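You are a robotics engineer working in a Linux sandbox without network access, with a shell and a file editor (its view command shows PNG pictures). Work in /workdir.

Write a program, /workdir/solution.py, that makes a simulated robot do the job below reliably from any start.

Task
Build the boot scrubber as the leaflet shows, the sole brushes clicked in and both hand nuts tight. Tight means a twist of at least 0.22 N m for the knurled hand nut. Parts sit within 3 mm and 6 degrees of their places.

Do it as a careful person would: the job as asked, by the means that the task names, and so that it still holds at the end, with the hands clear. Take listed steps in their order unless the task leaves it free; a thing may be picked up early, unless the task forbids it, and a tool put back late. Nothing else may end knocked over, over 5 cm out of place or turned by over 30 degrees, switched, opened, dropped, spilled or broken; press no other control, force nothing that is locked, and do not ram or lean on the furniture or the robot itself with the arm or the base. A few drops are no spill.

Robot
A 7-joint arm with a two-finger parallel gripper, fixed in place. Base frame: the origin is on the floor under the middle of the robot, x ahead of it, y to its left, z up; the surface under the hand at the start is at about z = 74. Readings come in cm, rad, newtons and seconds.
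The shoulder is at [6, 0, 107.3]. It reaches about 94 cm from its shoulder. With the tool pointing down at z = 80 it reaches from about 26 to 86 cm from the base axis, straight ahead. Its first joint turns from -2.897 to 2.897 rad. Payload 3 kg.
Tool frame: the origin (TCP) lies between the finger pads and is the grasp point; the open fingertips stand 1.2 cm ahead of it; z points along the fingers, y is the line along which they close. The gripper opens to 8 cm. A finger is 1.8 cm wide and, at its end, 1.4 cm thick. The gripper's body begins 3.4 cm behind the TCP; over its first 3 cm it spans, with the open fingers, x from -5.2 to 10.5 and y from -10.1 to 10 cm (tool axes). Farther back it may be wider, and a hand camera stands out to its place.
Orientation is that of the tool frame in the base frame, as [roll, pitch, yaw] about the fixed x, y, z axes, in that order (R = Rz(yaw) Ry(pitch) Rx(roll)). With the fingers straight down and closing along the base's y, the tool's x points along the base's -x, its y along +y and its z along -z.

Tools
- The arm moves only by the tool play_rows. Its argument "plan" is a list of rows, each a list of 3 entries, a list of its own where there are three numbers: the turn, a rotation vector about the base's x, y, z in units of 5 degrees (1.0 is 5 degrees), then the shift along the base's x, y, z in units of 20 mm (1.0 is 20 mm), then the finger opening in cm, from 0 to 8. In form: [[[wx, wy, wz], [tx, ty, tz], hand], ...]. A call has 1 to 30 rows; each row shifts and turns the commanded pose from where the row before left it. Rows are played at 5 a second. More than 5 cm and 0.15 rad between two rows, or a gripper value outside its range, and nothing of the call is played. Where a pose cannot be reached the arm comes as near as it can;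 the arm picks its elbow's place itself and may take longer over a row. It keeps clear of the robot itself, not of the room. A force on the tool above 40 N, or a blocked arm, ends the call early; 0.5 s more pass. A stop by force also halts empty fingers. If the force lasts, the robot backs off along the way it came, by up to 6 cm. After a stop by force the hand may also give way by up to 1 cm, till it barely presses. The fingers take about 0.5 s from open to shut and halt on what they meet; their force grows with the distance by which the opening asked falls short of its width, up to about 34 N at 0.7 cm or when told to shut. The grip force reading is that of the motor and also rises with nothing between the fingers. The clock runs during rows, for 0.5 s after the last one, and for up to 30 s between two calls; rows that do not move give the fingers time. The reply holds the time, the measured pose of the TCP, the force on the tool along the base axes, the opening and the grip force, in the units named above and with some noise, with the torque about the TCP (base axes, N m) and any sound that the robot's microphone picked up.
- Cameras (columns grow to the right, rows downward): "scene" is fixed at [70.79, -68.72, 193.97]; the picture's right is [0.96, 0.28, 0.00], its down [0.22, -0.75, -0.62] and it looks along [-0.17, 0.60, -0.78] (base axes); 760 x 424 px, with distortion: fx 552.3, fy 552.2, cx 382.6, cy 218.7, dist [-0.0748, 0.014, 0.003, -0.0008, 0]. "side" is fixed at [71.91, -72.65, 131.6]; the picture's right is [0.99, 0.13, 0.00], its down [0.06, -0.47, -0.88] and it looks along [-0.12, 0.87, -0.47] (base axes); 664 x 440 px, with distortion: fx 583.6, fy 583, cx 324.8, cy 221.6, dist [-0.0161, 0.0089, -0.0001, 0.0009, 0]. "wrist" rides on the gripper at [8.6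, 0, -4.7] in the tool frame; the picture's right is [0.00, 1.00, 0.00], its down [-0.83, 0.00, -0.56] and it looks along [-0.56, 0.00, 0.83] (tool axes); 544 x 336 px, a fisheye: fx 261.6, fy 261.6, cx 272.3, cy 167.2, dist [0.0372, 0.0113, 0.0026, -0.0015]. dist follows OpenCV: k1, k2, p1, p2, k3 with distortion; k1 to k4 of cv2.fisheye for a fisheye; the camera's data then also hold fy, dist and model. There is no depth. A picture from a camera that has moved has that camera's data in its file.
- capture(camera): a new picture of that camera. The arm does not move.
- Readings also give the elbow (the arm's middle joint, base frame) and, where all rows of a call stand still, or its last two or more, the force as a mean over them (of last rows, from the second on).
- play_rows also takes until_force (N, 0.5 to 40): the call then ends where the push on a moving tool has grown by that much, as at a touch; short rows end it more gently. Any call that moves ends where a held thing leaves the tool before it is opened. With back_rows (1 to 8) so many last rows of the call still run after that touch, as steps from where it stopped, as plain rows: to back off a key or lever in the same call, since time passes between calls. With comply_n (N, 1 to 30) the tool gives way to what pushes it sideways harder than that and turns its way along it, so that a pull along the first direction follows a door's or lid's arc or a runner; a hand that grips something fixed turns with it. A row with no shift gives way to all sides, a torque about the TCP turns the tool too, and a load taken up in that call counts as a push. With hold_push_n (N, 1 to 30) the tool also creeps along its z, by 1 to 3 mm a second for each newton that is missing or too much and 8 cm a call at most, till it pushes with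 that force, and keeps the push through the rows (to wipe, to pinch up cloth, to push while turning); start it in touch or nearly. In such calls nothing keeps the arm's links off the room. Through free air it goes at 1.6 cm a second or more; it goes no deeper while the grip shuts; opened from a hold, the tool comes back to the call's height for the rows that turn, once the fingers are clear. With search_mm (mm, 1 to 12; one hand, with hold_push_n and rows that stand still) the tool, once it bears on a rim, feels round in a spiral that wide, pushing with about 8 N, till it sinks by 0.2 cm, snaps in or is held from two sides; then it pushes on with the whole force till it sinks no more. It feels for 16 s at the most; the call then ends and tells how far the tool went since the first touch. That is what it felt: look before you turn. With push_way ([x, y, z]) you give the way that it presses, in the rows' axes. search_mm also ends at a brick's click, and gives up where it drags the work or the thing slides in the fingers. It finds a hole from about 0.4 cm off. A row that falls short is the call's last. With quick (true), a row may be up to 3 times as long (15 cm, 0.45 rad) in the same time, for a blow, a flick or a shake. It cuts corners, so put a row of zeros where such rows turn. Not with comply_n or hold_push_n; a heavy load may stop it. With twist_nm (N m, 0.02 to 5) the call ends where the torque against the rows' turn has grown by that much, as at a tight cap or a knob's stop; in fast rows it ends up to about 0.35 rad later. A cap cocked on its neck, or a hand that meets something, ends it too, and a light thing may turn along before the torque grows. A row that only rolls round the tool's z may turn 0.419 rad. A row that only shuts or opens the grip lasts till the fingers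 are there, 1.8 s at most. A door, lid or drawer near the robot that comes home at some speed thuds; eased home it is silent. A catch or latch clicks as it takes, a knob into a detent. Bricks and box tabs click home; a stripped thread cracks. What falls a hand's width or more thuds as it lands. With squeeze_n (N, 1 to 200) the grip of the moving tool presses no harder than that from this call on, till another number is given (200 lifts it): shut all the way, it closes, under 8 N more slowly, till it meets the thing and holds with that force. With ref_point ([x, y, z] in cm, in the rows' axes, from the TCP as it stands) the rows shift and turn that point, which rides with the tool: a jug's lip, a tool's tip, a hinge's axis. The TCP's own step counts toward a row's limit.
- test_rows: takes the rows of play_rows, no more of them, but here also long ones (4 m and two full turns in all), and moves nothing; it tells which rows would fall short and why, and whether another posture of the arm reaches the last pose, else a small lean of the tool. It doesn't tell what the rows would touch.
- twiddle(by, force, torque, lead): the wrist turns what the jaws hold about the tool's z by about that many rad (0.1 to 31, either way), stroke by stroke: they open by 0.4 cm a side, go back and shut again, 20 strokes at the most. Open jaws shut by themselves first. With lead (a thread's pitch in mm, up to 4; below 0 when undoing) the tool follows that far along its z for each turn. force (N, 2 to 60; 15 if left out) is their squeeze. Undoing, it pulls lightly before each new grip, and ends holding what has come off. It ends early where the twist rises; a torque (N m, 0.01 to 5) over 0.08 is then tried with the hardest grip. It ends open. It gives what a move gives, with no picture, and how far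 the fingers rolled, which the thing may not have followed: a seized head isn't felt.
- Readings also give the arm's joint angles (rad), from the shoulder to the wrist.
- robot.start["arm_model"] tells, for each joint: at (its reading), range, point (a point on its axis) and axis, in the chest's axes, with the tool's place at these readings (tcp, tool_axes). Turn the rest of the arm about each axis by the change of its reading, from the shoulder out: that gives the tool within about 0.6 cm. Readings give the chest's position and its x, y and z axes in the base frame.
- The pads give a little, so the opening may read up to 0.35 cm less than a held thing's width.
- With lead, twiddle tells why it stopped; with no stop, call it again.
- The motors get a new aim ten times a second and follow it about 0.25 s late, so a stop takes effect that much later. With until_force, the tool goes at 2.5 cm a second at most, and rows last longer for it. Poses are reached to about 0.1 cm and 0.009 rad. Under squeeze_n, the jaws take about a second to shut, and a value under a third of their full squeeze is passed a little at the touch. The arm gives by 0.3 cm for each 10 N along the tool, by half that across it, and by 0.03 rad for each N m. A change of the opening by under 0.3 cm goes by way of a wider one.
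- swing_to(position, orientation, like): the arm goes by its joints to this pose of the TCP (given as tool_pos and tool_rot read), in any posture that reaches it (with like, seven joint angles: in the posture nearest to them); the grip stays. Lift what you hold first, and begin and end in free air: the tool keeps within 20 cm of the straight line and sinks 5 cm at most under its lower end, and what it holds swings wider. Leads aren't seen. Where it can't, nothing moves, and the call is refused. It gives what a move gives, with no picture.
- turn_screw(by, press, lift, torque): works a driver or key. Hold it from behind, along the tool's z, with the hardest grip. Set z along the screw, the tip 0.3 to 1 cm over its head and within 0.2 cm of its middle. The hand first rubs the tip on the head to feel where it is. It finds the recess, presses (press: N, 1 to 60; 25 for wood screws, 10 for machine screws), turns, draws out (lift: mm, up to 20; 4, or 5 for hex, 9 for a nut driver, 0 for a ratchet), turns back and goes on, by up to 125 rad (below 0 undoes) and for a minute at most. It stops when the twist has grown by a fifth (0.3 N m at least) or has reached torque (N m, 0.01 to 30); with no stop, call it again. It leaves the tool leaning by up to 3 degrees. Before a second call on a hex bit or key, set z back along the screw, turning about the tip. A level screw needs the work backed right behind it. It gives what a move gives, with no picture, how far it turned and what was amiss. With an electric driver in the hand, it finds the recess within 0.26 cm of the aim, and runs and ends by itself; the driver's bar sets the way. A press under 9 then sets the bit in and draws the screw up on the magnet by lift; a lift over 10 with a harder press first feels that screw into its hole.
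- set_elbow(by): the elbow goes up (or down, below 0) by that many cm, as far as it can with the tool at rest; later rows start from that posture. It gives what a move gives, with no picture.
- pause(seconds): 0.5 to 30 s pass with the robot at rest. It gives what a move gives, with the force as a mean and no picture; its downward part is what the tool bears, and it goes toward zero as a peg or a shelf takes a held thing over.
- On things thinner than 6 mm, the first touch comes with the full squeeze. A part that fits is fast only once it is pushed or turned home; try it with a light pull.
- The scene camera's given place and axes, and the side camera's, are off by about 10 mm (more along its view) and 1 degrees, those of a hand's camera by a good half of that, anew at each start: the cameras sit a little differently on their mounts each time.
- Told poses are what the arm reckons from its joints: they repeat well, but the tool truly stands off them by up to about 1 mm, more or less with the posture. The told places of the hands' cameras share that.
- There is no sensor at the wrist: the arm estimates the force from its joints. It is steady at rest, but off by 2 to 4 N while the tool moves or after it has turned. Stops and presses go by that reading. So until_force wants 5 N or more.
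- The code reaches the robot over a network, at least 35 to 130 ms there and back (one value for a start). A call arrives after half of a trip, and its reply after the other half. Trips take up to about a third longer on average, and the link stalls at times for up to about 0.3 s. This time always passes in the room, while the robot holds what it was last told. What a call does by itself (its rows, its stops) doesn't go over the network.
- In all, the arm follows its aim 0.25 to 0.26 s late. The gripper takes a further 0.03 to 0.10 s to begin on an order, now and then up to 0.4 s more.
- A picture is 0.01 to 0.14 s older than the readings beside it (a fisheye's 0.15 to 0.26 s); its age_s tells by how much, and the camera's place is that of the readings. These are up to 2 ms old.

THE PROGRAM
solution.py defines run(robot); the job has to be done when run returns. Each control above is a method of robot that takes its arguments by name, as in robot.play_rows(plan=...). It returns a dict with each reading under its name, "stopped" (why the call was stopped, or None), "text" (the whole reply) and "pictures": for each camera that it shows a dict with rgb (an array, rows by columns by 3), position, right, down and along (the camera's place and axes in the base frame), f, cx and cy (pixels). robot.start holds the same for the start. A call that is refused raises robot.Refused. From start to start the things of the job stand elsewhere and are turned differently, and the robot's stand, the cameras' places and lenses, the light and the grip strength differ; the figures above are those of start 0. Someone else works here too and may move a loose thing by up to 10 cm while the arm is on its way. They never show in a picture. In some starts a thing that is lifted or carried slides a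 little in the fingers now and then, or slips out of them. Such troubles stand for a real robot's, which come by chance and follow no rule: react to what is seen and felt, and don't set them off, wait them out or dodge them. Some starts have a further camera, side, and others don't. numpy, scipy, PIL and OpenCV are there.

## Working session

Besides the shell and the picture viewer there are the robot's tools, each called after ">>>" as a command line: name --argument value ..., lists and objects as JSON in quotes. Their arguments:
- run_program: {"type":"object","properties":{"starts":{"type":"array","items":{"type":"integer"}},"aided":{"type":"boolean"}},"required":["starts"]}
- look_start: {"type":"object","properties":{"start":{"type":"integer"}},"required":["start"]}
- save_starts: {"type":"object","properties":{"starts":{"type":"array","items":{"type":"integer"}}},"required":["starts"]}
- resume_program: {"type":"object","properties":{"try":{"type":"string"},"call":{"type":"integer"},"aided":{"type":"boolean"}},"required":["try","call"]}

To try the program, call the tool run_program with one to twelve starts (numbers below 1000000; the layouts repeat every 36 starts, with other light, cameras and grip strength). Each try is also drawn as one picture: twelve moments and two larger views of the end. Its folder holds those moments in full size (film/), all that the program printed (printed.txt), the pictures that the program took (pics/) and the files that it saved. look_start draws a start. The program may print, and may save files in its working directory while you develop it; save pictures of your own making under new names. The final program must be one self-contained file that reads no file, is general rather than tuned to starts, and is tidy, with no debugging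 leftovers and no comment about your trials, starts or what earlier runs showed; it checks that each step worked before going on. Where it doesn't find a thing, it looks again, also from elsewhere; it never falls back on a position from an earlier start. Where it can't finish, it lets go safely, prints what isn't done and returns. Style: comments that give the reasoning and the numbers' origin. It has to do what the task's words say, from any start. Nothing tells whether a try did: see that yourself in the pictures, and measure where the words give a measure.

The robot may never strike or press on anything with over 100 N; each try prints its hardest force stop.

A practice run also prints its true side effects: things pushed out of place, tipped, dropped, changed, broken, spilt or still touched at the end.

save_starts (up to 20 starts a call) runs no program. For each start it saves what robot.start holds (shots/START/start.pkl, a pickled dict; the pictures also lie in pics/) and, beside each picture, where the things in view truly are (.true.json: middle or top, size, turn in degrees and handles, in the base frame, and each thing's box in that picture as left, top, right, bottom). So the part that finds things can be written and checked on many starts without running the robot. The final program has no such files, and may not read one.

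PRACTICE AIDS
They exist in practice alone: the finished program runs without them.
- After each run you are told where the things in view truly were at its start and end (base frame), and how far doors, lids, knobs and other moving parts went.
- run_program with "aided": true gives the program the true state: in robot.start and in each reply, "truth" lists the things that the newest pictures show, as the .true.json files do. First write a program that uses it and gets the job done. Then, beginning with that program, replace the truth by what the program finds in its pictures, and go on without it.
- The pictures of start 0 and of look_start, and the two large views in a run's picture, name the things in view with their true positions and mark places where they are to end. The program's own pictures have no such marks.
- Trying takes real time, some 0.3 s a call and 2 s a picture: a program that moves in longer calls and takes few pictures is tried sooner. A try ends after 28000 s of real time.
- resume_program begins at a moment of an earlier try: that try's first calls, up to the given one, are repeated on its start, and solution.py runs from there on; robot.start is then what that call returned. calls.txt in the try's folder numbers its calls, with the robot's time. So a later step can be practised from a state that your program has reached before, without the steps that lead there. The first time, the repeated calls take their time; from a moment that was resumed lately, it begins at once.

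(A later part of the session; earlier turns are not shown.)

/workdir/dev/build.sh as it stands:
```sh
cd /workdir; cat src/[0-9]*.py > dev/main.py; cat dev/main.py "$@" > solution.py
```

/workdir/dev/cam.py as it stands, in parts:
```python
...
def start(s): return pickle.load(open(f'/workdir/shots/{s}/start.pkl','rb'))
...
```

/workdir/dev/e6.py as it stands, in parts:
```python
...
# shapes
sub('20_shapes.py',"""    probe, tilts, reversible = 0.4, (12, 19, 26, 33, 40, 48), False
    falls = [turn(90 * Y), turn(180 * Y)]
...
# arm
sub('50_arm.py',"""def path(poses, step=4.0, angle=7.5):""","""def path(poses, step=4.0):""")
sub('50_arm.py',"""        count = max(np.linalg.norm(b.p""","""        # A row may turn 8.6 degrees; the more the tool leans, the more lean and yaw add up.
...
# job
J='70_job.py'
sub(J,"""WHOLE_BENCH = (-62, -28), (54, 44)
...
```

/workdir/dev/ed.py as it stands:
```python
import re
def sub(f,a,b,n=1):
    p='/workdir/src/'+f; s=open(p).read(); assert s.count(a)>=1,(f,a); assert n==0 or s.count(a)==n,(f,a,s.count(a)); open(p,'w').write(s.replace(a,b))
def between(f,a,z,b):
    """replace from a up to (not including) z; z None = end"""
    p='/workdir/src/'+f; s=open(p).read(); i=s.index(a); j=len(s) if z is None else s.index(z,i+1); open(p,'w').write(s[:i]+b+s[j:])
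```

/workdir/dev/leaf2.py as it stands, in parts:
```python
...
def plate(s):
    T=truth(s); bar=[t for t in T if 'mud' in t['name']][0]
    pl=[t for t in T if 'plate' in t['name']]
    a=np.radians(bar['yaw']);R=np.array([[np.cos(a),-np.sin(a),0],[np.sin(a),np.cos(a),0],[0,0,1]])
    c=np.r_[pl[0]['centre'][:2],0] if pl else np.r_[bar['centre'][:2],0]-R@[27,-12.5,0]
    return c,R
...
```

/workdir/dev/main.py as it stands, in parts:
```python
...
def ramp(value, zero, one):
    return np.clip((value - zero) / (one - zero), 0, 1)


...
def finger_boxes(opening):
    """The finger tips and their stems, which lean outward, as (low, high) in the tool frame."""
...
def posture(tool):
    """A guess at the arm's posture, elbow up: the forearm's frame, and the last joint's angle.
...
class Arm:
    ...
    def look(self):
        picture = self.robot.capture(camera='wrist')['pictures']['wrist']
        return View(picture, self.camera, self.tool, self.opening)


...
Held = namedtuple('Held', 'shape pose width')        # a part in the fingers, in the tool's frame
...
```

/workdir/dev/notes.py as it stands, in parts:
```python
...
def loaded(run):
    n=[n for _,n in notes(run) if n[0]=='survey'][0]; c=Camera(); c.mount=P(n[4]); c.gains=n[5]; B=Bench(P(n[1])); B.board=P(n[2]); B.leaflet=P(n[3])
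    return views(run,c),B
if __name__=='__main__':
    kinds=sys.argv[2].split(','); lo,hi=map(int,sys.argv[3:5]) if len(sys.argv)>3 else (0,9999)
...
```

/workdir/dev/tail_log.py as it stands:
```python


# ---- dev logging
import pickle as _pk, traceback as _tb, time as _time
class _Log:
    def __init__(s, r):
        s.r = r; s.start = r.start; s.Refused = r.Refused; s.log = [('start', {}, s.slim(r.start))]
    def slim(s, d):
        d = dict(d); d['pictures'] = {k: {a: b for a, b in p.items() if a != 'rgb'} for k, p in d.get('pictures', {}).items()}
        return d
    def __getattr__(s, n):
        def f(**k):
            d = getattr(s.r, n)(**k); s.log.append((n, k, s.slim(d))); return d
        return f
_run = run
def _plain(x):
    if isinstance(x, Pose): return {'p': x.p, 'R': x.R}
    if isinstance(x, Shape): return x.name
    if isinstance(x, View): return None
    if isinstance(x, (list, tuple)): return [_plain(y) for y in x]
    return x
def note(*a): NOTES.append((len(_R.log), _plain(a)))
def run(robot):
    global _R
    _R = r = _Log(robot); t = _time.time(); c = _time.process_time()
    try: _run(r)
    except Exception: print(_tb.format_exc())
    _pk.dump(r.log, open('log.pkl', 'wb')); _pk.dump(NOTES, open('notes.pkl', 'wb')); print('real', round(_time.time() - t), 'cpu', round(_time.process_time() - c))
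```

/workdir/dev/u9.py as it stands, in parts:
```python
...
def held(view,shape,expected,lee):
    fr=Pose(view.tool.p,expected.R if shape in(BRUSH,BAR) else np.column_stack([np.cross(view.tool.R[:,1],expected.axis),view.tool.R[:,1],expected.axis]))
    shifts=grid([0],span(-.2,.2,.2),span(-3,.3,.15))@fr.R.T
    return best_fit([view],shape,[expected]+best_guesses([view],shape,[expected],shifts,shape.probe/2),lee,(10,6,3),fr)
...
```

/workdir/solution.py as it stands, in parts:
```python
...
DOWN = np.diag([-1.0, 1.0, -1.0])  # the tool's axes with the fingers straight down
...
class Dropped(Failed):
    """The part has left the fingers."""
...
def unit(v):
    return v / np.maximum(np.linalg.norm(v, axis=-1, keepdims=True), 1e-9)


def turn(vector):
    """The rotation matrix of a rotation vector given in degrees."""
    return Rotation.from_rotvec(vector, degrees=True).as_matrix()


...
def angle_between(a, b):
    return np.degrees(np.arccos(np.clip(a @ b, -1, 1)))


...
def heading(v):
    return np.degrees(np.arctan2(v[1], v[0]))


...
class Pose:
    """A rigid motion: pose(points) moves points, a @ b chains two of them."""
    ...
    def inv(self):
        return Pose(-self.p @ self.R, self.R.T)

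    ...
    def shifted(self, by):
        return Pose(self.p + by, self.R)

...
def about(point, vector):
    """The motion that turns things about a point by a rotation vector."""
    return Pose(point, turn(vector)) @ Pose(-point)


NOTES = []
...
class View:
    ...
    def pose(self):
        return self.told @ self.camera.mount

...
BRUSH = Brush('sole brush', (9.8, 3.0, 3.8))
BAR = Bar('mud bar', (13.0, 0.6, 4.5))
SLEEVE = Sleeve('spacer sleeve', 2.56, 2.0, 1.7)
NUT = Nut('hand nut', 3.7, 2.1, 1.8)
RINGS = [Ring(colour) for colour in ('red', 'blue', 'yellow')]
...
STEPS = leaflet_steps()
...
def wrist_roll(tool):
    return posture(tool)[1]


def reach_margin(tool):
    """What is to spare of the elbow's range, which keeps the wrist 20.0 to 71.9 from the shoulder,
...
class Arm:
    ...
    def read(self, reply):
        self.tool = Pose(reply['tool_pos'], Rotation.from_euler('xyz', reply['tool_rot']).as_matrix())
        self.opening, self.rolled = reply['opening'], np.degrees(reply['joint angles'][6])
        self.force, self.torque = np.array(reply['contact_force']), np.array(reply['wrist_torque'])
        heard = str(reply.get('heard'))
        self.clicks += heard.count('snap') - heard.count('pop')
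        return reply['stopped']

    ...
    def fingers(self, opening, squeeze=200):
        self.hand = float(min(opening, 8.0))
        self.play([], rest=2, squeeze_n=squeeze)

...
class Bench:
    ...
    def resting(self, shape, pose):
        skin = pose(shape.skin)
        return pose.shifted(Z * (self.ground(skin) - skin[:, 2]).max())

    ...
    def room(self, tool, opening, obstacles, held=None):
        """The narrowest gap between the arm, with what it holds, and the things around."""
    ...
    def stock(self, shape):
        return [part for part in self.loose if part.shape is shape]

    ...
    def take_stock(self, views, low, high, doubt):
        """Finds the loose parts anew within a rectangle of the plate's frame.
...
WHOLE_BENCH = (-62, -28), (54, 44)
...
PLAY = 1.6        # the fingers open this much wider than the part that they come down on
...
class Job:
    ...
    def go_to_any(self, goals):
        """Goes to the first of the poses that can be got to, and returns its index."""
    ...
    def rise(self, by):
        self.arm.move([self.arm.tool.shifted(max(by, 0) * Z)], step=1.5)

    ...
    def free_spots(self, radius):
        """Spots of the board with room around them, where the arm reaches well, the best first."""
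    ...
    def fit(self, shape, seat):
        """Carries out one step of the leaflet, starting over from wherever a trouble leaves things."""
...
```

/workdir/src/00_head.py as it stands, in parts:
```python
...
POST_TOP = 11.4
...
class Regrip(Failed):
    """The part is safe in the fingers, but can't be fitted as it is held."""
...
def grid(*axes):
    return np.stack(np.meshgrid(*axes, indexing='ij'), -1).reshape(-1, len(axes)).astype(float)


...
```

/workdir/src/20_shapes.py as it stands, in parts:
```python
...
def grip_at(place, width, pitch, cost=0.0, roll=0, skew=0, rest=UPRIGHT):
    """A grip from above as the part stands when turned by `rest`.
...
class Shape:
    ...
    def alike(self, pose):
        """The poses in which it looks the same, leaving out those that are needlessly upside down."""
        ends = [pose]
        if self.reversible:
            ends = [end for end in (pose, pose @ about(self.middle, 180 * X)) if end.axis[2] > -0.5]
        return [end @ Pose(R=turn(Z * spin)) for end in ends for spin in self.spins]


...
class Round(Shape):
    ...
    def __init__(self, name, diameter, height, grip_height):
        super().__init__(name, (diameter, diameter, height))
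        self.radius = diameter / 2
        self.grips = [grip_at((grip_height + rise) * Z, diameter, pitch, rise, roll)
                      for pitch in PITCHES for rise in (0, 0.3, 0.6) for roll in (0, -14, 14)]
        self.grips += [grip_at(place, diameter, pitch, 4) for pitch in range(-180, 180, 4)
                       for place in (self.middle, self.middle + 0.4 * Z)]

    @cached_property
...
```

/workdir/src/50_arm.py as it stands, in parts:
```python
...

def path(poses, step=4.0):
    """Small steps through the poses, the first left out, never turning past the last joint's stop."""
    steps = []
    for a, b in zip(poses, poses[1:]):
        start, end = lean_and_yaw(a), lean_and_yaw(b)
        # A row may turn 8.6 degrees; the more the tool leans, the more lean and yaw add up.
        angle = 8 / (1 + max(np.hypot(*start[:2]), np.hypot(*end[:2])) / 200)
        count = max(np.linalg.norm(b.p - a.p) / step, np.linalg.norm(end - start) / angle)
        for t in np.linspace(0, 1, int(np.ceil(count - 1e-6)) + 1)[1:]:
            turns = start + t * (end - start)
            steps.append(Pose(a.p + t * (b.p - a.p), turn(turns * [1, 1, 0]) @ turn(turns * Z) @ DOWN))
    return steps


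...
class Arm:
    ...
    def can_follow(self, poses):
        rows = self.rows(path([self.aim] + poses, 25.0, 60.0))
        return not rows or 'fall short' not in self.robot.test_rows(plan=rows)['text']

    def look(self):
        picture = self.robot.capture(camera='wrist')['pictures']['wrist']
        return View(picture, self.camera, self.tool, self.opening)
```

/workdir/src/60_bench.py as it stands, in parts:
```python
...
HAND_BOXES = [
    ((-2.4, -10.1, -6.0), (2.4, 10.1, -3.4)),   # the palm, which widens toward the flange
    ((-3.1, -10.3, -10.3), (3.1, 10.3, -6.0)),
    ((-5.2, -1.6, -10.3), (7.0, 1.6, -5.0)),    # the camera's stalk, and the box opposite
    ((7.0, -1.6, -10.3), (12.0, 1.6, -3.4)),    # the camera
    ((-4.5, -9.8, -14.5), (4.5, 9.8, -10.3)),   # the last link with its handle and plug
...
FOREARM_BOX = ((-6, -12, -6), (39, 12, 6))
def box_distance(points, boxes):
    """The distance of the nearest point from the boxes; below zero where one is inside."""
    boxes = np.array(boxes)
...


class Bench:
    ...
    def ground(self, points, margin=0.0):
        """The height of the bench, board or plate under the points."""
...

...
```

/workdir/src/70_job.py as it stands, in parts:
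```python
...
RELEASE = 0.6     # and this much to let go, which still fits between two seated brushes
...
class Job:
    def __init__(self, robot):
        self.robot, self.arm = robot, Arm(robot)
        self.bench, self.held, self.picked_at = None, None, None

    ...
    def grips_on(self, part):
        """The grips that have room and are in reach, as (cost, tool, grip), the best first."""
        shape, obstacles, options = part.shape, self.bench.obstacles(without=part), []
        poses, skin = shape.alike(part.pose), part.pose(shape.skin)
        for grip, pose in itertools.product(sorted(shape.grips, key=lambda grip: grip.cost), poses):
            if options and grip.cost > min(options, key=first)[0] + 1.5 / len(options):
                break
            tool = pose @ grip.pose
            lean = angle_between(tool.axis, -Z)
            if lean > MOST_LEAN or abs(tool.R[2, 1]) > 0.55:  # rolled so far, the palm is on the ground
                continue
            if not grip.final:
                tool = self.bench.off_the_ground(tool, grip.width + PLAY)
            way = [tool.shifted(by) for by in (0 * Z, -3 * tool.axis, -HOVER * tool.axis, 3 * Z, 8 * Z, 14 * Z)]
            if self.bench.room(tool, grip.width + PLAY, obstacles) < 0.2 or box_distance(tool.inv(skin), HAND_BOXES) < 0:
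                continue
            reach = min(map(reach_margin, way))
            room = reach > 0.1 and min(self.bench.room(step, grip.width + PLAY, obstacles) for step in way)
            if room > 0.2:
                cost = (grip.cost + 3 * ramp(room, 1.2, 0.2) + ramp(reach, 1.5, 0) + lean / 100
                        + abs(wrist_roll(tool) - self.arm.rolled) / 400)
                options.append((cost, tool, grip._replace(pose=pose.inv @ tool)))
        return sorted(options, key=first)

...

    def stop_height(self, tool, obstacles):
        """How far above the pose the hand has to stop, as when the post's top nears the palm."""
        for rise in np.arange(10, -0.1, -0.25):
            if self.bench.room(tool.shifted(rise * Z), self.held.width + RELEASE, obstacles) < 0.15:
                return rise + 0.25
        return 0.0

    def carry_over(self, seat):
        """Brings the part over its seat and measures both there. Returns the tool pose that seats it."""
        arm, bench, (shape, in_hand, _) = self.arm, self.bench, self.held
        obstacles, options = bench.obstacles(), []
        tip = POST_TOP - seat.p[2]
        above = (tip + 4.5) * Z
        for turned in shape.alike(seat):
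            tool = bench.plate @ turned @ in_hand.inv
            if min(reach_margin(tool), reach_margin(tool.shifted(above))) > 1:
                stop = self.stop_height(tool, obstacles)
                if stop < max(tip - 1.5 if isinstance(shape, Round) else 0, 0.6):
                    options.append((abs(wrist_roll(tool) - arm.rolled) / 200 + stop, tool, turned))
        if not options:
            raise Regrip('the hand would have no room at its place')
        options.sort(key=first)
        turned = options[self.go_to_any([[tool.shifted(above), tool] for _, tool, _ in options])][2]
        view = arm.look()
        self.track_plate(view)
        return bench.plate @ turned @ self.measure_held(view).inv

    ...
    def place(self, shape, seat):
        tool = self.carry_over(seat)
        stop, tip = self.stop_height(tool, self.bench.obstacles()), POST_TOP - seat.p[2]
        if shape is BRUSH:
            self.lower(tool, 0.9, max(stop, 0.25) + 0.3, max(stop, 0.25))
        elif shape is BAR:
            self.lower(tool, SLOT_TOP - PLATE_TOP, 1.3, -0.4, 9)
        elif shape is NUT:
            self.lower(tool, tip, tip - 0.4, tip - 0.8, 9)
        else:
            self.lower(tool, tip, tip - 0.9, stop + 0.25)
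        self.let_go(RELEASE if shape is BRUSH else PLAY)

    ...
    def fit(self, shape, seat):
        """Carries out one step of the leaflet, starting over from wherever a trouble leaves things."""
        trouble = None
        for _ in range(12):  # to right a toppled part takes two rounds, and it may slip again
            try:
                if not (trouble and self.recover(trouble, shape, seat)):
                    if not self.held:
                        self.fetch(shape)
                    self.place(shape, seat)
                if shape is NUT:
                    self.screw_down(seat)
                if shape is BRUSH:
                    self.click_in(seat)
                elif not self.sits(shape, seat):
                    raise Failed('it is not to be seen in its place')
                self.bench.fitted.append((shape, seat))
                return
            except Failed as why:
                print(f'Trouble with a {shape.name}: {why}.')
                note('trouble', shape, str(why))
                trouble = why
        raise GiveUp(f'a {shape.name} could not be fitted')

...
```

View /workdir/view/a.png

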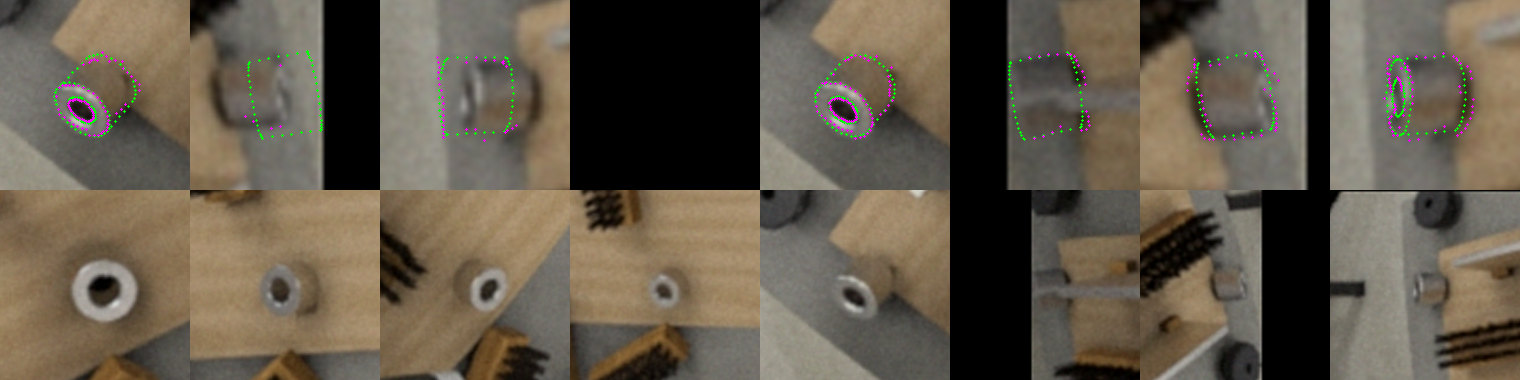

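```bash
cd /workdir/dev && cat > tail_tumble.py <<'E'


# ---- dev: tumble the first part of each kind, to practise the recovery
_fetch, _done = Job.fetch, set()
TUMBLE = [BRUSH, SLEEVE, NUT, BAR, RINGS[1]]
def _tumbling(job, shape):
    _fetch(job, shape)
    if shape in _done or shape not in TUMBLE: return
    _done.add(shape); arm, bench = job.arm, job.bench
    rng = np.random.default_rng(int(abs(bench.plate.p[1]) * 3) + len(_done))
    obstacles = bench.obstacles(); goals = []
    want = turn(X * 55) if shape is BRUSH else turn(X * 25) if shape is BAR else turn(Y * (95 if shape is NUT else 80))
    for spot in job.free_spots(7)[:3]:
        for spin in rng.permutation(range(0, 360, 30)):
            tool = Pose(spot, turn(Z * spin) @ want @ job.held.pose.inv.R)
            for h in np.arange(2, 12, .5):
                if bench.room(tool.shifted(h * Z), 8, obstacles) > .4 and (tool.shifted(h * Z) @ job.held.pose)(shape.skin)[:, 2].min() > spot[2] + .2:
                    if reach_margin(tool.shifted(h * Z)) > 2: goals.append([tool.shifted(h * Z)])
                    break
    try: job.go_to_any(goals)
    except Dropped: raise
    except Failed: print('no tumble', shape.name); return
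    arm.fingers(8); job.held = None; job.picked_at = arm.tool.p
    raise Dropped('TUMBLED')
Job.fetch = _tumbling
E
sh build.sh dev/tail_tumble.py dev/tail_log.py; python -m pyflakes ../solution.py 2>&1 | head; cat > fake.py <<'E'
# kinematic dry run: survey pictures of a real run, then vision stubbed
from notes import *
class Fake:
    Refused=RuntimeError
    def __init__(s): s.T=Pose([45,10,104],DOWN); s.o=8; s.t=0; s.n=0; s.h=8
    def rep(s): return dict(tool_pos=s.T.p,tool_rot=Rotation.from_matrix(s.T.R).as_euler('xyz'),opening=s.o,**{'joint angles':[np.radians(wrist_roll(s.T))]*7},contact_force=[0,0,0],wrist_torque=[0,0,.5*(s.o<4)],stopped=None)
    def pause(s,seconds): return s.rep()
    def test_rows(s,plan): assert len(plan)<=30; return dict(text='ok')
    def capture(s,camera): return dict(pictures=dict(wrist=s.pic))
    def play_rows(s,plan,**k):
        assert 1<=len(plan)<=30; s.t+=.2*len(plan)+.6; s.n+=1
        for w,t,h in plan:
            assert 0<=h<=8
            w=np.array(w)*5; assert np.linalg.norm(t)*2<=5 and np.linalg.norm(w)<=(24 if np.hypot(*w[:2])<1e-3 else 8.59),(w,t)
            s.T=Pose(s.T.p+np.array(t)*2,turn(w)@s.T.R)
            if h: s.h=h
            s.o=h or (s.w if s.w==3.7 else s.h-PLAY)
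        return s.rep()
if __name__=='__main__':
  for run in sys.argv[2:]:
    vs,B=loaded(run); B.take_stock(vs[:10],*WHOLE_BENCH,.25); B.first_parts=list(B.loose)
    R=Fake(); R.pic=vs[0].picture; J=Job(R); J.bench=B; J.look_closely=lambda p:p; J.track_plate=lambda v:None; J.sits=lambda *a:J.rise(8) or J.fin; J.measure_held=lambda v:J.held.pose; J.clicked=lambda:True; J.fin=True
    def la(p):
        q=B.loose[-1]
        if isinstance(q.shape,Round):
            t=angle_between(q.pose.axis,Z); goal=0 if t<40 else 180 if t>150 else 90 if t>70 else 48
            B.loose[-1]=q._replace(pose=B.resting(q.shape,about(q.pose.p,unit(np.cross(Z,q.pose.axis))*(goal-t))@q.pose))
    J.look_around=la; done=set()
    for shp,seat in STEPS:
        R.w=shp.width; main.NOTES.clear(); t=time.time(); k=int(sys.argv[1])
        if k and len(B.stock(shp))==1:
            q=B.stock(shp)[0]; B.loose.remove(q); B.loose.append(q._replace(pose=B.resting(shp,Pose(q.pose.p+(shp is BAR)*5*B.plate.R[:,1],turn(Z*heading(q.pose.R[:,0]))@shp.falls[-min(k,len(shp.falls))])@Pose(-shp.middle))))
        import io,contextlib
        try:
            with contextlib.redirect_stdout(io.StringIO()): J.fit(shp,seat)
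        except GiveUp as e: print(e,set(n[2] for n in main.NOTES if n[0]=='trouble')); B.fitted.append((shp,seat)); J.held=None; B.loose=[p for p in B.loose if p.shape is not shp]
        S=[f'g{n[2]:.0f}/{angle_between(n[4].axis,-Z):.0f}' if n[0]=='grip' else f'down t{angle_between(n[2].axis,Z):.0f}/{angle_between(n[3].axis,-Z):.0f}' for n in main.NOTES if n[0] in('grip','down')]
        if len(S)>1: print(run[4:],shp.name,round(R.t),f'cpu{time.time()-t:.0f}',*S[:8])
E
export OMP_NUM_THREADS=1; (timeout 500 python fake.py 1 015_start9 015_start27 > /tmp/a0 2>&1 & timeout 500 python fake.py 2 015_start9 015_start27 > /tmp/a1 2>&1; wait); cat /tmp/a0 /tmp/a1
```

```text
python3.13: No module named pyflakes
Traceback (most recent call last):
  File "/workdir/dev/fake.py", line 35, in <module>
    with contextlib.redirect_stdout(io.StringIO()): J.fit(shp,seat)
                                                    ~~~~~^^^^^^^^^^
  File "/workdir/dev/main.py", line 1617, in fit
    self.fetch(shape)
    ~~~~~~~~~~^^^^^^^
  File "/workdir/dev/main.py", line 1365, in fetch
    arm, part = self.arm, self.choose(shape)
                          ~~~~~~~~~~~^^^^^^^
  File "/workdir/dev/main.py", line 1356, in choose
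    for part in bench.stock(shape) for cost, tool, grip in self.grips_on(part)]
                                                           ~~~~~~~~~~~~~^^^^^^
  File "/workdir/dev/main.py", line 1317, in grips_on
    tool = self.bench.off_the_ground(tool, grip.width + PLAY)
           ^^^^^^^^^^^^^^^^^^^^^^^^^
AttributeError: 'Bench' object has no attribute 'off_the_ground'
Traceback (most recent call last):
  File "/workdir/dev/fake.py", line 35, in <module>
    with contextlib.redirect_stdout(io.StringIO()): J.fit(shp,seat)
                                                    ~~~~~^^^^^^^^^^
  File "/workdir/dev/main.py", line 1617, in fit
    self.fetch(shape)
    ~~~~~~~~~~^^^^^^^
  File "/workdir/dev/main.py", line 1365, in fetch
    arm, part = self.arm, self.choose(shape)
                          ~~~~~~~~~~~^^^^^^^
  File "/workdir/dev/main.py", line 1356, in choose
    for part in bench.stock(shape) for cost, tool, grip in self.grips_on(part)]
                                                           ~~~~~~~~~~~~~^^^^^^
  File "/workdir/dev/main.py", line 1317, in grips_on
    tool = self.bench.off_the_ground(tool, grip.width + PLAY)
           ^^^^^^^^^^^^^^^^^^^^^^^^^
AttributeError: 'Bench' object has no attribute 'off_the_ground'
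```

```bash
cd /workdir/dev && cat > e7.py <<'E'
from ed import *
between('60_bench.py','    def room(','        if held:','''    def height_of(self, tool, boxes):
        """How far the lowest corner of these boxes of the hand is above the ground."""
        corners = tool(np.concatenate([grid(*zip(*box)) for box in boxes]))
        return (corners[:, 2] - self.ground(corners, 0.3)).min()

    def off_the_ground(self, tool, opening):
        """The pose, raised if need be till the fingertips clear the ground by the arm's accuracy."""
        return tool.shifted(max(0.15 - self.height_of(tool, finger_boxes(opening)), 0) * Z)

    def room(self, tool, opening, obstacles, held=None):
        """The narrowest gap between the arm, with what it holds, and the things around."""
        near = tool.inv(obstacles[np.linalg.norm(obstacles - tool((0, 0, -10)), axis=1) < 22])
        fingers = finger_boxes(opening)
        # Heights are known better than places, so the fingertips' gap to the ground counts fourfold.
        gaps = [box_distance(near, fingers + HAND_BOXES), 4 * self.height_of(tool, fingers[::3]),
                self.height_of(tool, HAND_BOXES), box_distance(posture(tool)[0].inv(obstacles), [FOREARM_BOX])]
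''')
E
python e7.py; sh build.sh dev/tail_tumble.py dev/tail_log.py; export OMP_NUM_THREADS=1; (timeout 500 python fake.py 1 015_start9 015_start27 > /tmp/a0 2>&1 & timeout 500 python fake.py 2 015_start9 015_start27 > /tmp/a1 2>&1; wait); tail -n 22 /tmp/a0; tail -n 22 /tmp/a1 | grep -v "ring\|sleeve\|bar"
```

```text
Traceback (most recent call last):
  File "/workdir/dev/fake.py", line 35, in <module>
    with contextlib.redirect_stdout(io.StringIO()): J.fit(shp,seat)
                                                    ~~~~~^^^^^^^^^^
  File "/workdir/dev/main.py", line 1624, in fit
    self.fetch(shape)
    ~~~~~~~~~~^^^^^^^
  File "/workdir/dev/main.py", line 1372, in fetch
    arm, part = self.arm, self.choose(shape)
                          ~~~~~~~~~~~^^^^^^^
  File "/workdir/dev/main.py", line 1367, in choose
    return options[self.go_to_any([approach(option[1]) for option in options])][3]
                   ~~~~~~~~~~~~~~^^^^^^^^^^^^^^^^^^^^^^^^^^^^^^^^^^^^^^^^^^^^^
  File "/workdir/dev/main.py", line 1219, in go_to_any
    way = self.route(*poses)
  File "/workdir/dev/main.py", line 1212, in route
    and self.arm.can_follow([*high, goal, *onward])):
        ~~~~~~~~~~~~~~~~~~~^^^^^^^^^^^^^^^^^^^^^^^^
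  File "/workdir/dev/main.py", line 967, in can_follow
    rows = self.rows(path([self.aim] + poses, 25.0, 60.0))
                     ~~~~^^^^^^^^^^^^^^^^^^^^^^^^^^^^^^^^
TypeError: path() takes from 1 to 2 positional arguments but 3 were given
Traceback (most recent call last):
  File "/workdir/dev/fake.py", line 35, in <module>
  File "/workdir/dev/main.py", line 1624, in fit
    self.fetch(shape)
    ~~~~~~~~~~^^^^^^^
  File "/workdir/dev/main.py", line 1372, in fetch
    arm, part = self.arm, self.choose(shape)
                          ~~~~~~~~~~~^^^^^^^
  File "/workdir/dev/main.py", line 1367, in choose
    return options[self.go_to_any([approach(option[1]) for option in options])][3]
                   ~~~~~~~~~~~~~~^^^^^^^^^^^^^^^^^^^^^^^^^^^^^^^^^^^^^^^^^^^^^
  File "/workdir/dev/main.py", line 1219, in go_to_any
    way = self.route(*poses)
  File "/workdir/dev/main.py", line 1212, in route
    and self.arm.can_follow([*high, goal, *onward])):
        ~~~~~~~~~~~~~~~~~~~^^^^^^^^^^^^^^^^^^^^^^^^
  File "/workdir/dev/main.py", line 967, in can_follow
    rows = self.rows(path([self.aim] + poses, 25.0, 60.0))
                     ~~~~^^^^^^^^^^^^^^^^^^^^^^^^^^^^^^^^
TypeError: path() takes from 1 to 2 positional arguments but 3 were given
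```

```bash
cd /workdir/dev && cat > e8.py <<'E'
from ed import *
sub('50_arm.py',"def path(poses, step=4.0):","def path(poses, step=4.0, angle=8.0):")
between('50_arm.py',"        # A row may turn 8.6","        for t in np.linspace","""        # A row may turn 8.6 degrees; the more the tool leans, the more lean and yaw add up.
        turning = np.linalg.norm(end - start) * (1 + max(np.hypot(*start[:2]), np.hypot(*end[:2])) / 200)
        count = max(np.linalg.norm(b.p - a.p) / step, turning / angle)
""")
sub('50_arm.py',"""        return not rows or 'fall short' not in self.robot.test_rows(plan=rows)['text']
""","""        try:
            return not rows or 'fall short' not in self.robot.test_rows(plan=rows)['text']
        except self.robot.Refused:  # too long a way to be tested
            return False
""")
E
python e8.py; sh build.sh dev/tail_tumble.py dev/tail_log.py; export OMP_NUM_THREADS=1; (timeout 500 python fake.py 1 015_start9 015_start27 > /tmp/a0 2>&1 & timeout 500 python fake.py 2 015_start9 015_start27 > /tmp/a1 2>&1; wait); tail -n 18 /tmp/a0; tail -n 18 /tmp/a1 | grep -v "ring\|sleeve\|bar\|^ "
```

```text
a sole brush could not be fitted {'the hand would have no room at its place', 'it could not be gripped as its place needs'}
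start9 sole brush 297 cpu18 g18/50 down t90/40 g8/70 down t0/20 g2/20 down t0/20 g2/20 down t0/20
start9 spacer sleeve 364 cpu12 g13/23 down t18/54 g0/0
start9 blue ring 477 cpu8 g11/22 down t9/59 g0/0
start9 yellow ring 539 cpu6 g11/18 down t18/54 g0/0
start9 hand nut 788 cpu15 g17/20 down t97/63 g11/18 down t48/24 g2/18
start9 mud bar 834 cpu1 g17/20 down t90/70 g3/70
start27 sole brush 182 cpu2 g16/40 down t90/50 g4/52 down t0/38 g0/0
start27 spacer sleeve 243 cpu11 g12/26 down t18/50 g0/0
start27 red ring 310 cpu9 g11/22 down t9/59 g0/0
start27 blue ring 374 cpu11 g11/58 down t9/23 g0/0
start27 yellow ring 434 cpu6 g11/18 down t18/54 g0/0
start27 hand nut 686 cpu14 g17/20 down t103/57 g11/18 down t48/24 g0/48
start27 mud bar 751 cpu2 g17/20 down t90/70 g3/70 down t0/20 g0/0
start9 sole brush 146 cpu2 g25/26 down t90/75 g5/44 down t0/46 g1/0
start9 hand nut 634 cpu14 g11/10 down t48/32 g7/31 down t0/10 g0/0
start27 sole brush 157 cpu1 g17/50 down t90/40 g3/70
start27 hand nut 644 cpu6 g12/30 down t9/55 g0/0
```

```bash
cd /workdir/dev && cat > e9.py <<'E'
from ed import *
J='70_job.py'
sub('20_shapes.py',"""        self.grips += [grip_at(place, diameter, pitch, 4) for pitch in range(-180, 180, 4)
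                       for place in (self.middle, self.middle + 0.4 * Z)]
""","""        self.grips += [grip_at(self.middle + 0.4 * Z, diameter, pitch, 4) for pitch in range(-180, 180, 4)]
""")
between(J,"    def carry_over(","        view = arm.look()\n        self.track_plate",'''    def seatings(self, held, obstacles):
        """The ways to bring a part, held like this, to its seat, as (cost, tool, seat as turned)."""
        tip = POST_TOP - self.seat.p[2]
        # A part that is 1.5 cm down its post may be let go there; the others have to go all the way.
        highest = max(tip - 1.5 if isinstance(held.shape, Round) else 0, 0.6)
        for turned in held.shape.alike(self.seat):
            tool = self.bench.plate @ turned @ held.pose.inv
            if min(reach_margin(tool), reach_margin(tool.shifted((tip + 4.5) * Z))) > 1:
                stop = self.stop_height(tool, held, obstacles)
                if stop < highest:
                    yield abs(wrist_roll(tool) - self.arm.rolled) / 200 + stop, tool, turned

    def carry_over(self):
        """Brings the part over its seat and measures both there. Returns the tool pose that seats it."""
        arm, bench = self.arm, self.bench
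        options = sorted(self.seatings(self.held, bench.obstacles()), key=first)
        if not options:
            raise Regrip('the hand would have no room at its place')
        above = (POST_TOP + 4.5 - self.seat.p[2]) * Z
        turned = options[self.go_to_any([[tool.shifted(above), tool] for _, tool, _ in options])][2]
''')
sub(J,"def stop_height(self, tool, obstacles)","def stop_height(self, tool, held, obstacles)")
sub(J,"self.held.width + RELEASE","held.width + RELEASE")
sub(J,"self.stop_height(tool, self.bench.obstacles())","self.stop_height(tool, self.held, self.bench.obstacles())")
sub(J,"self.carry_over(seat)","self.carry_over()")
sub(J,"        trouble = None\n        for _ in range(12)","        self.seat, trouble = seat, None\n        for _ in range(12)")
sub(J,"self.bench, self.held, self.picked_at = None, None, None","self.bench = self.seat = self.held = self.picked_at = None")
sub(J,"""        poses, skin = shape.alike(part.pose), part.pose(shape.skin)
""","""        poses, skin, serves = shape.alike(part.pose), part.pose(shape.skin), {}
""")
sub(J,"""                cost = (grip.cost + 3 * ramp(room, 1.2, 0.2) + ramp(reach, 1.5, 0) + lean / 100
                        + abs(wrist_roll(tool) - self.arm.rolled) / 400)
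""","""                if grip.final and grip.pose not in serves:
                    serves[grip.pose] = any(self.seatings(Held(shape, grip.pose.inv, grip.width), obstacles))
                cost = (grip.cost + 3 * (not serves.get(grip.pose, True)) + 3 * ramp(room, 1.2, 0.2)
                        + ramp(reach, 1.5, 0) + lean / 100 + abs(wrist_roll(tool) - self.arm.rolled) / 400)
""")
E
python e9.py; sh build.sh dev/tail_tumble.py dev/tail_log.py; export OMP_NUM_THREADS=1; (timeout 500 python fake.py 1 015_start9 015_start12 > /tmp/a0 2>&1 & timeout 500 python fake.py 2 015_start9 014_start47 > /tmp/a1 2>&1; wait); tail -n 18 /tmp/a0; tail -n 18 /tmp/a1 | grep -v "ring\|sleeve\|^ "
```

```text
start9 sole brush 159 cpu8 g18/50 down t90/40 g8/70 down t0/20 g3/10
start9 spacer sleeve 224 cpu8 g13/23 down t18/54 g0/0
start9 blue ring 337 cpu8 g11/22 down t9/59 g0/0
start9 yellow ring 403 cpu7 g11/18 down t9/63 g0/0
start9 hand nut 658 cpu14 g17/20 down t97/63 g11/18 down t18/54 g0/0
start9 mud bar 704 cpu2 g17/20 down t90/70 g3/70
start12 sole brush 181 cpu4 g16/40 down t90/50 g8/44 down t0/46 g0/0
start12 spacer sleeve 244 cpu7 g13/31 down t27/57 g0/0
start12 red ring 308 cpu7 g11/58 down t9/23 g0/0
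start12 blue ring 370 cpu9 g11/18 down t9/63 g0/0
start12 yellow ring 433 cpu7 g11/58 down t9/23 g0/0
start12 hand nut 679 cpu11 g17/20 down t97/63 g11/18 down t18/54 g0/0
start12 mud bar 725 cpu2 g17/20 down t90/70 g6/44
start9 sole brush 146 cpu7 g25/26 down t90/75 g8/44 down t0/46 g1/0
start9 hand nut 614 cpu6 g11/10 down t27/53 g0/0
start9 mud bar 660 cpu2 g17/20 down t90/70 g3/70
start47 sole brush 160 cpu6 g17/21 down t90/70 g10/44 down t0/46 g0/0
start47 hand nut 635 cpu7 g11/18 down t18/54 g0/0
start47 mud bar 695 cpu3 g17/20 down t90/70 g5/52
```

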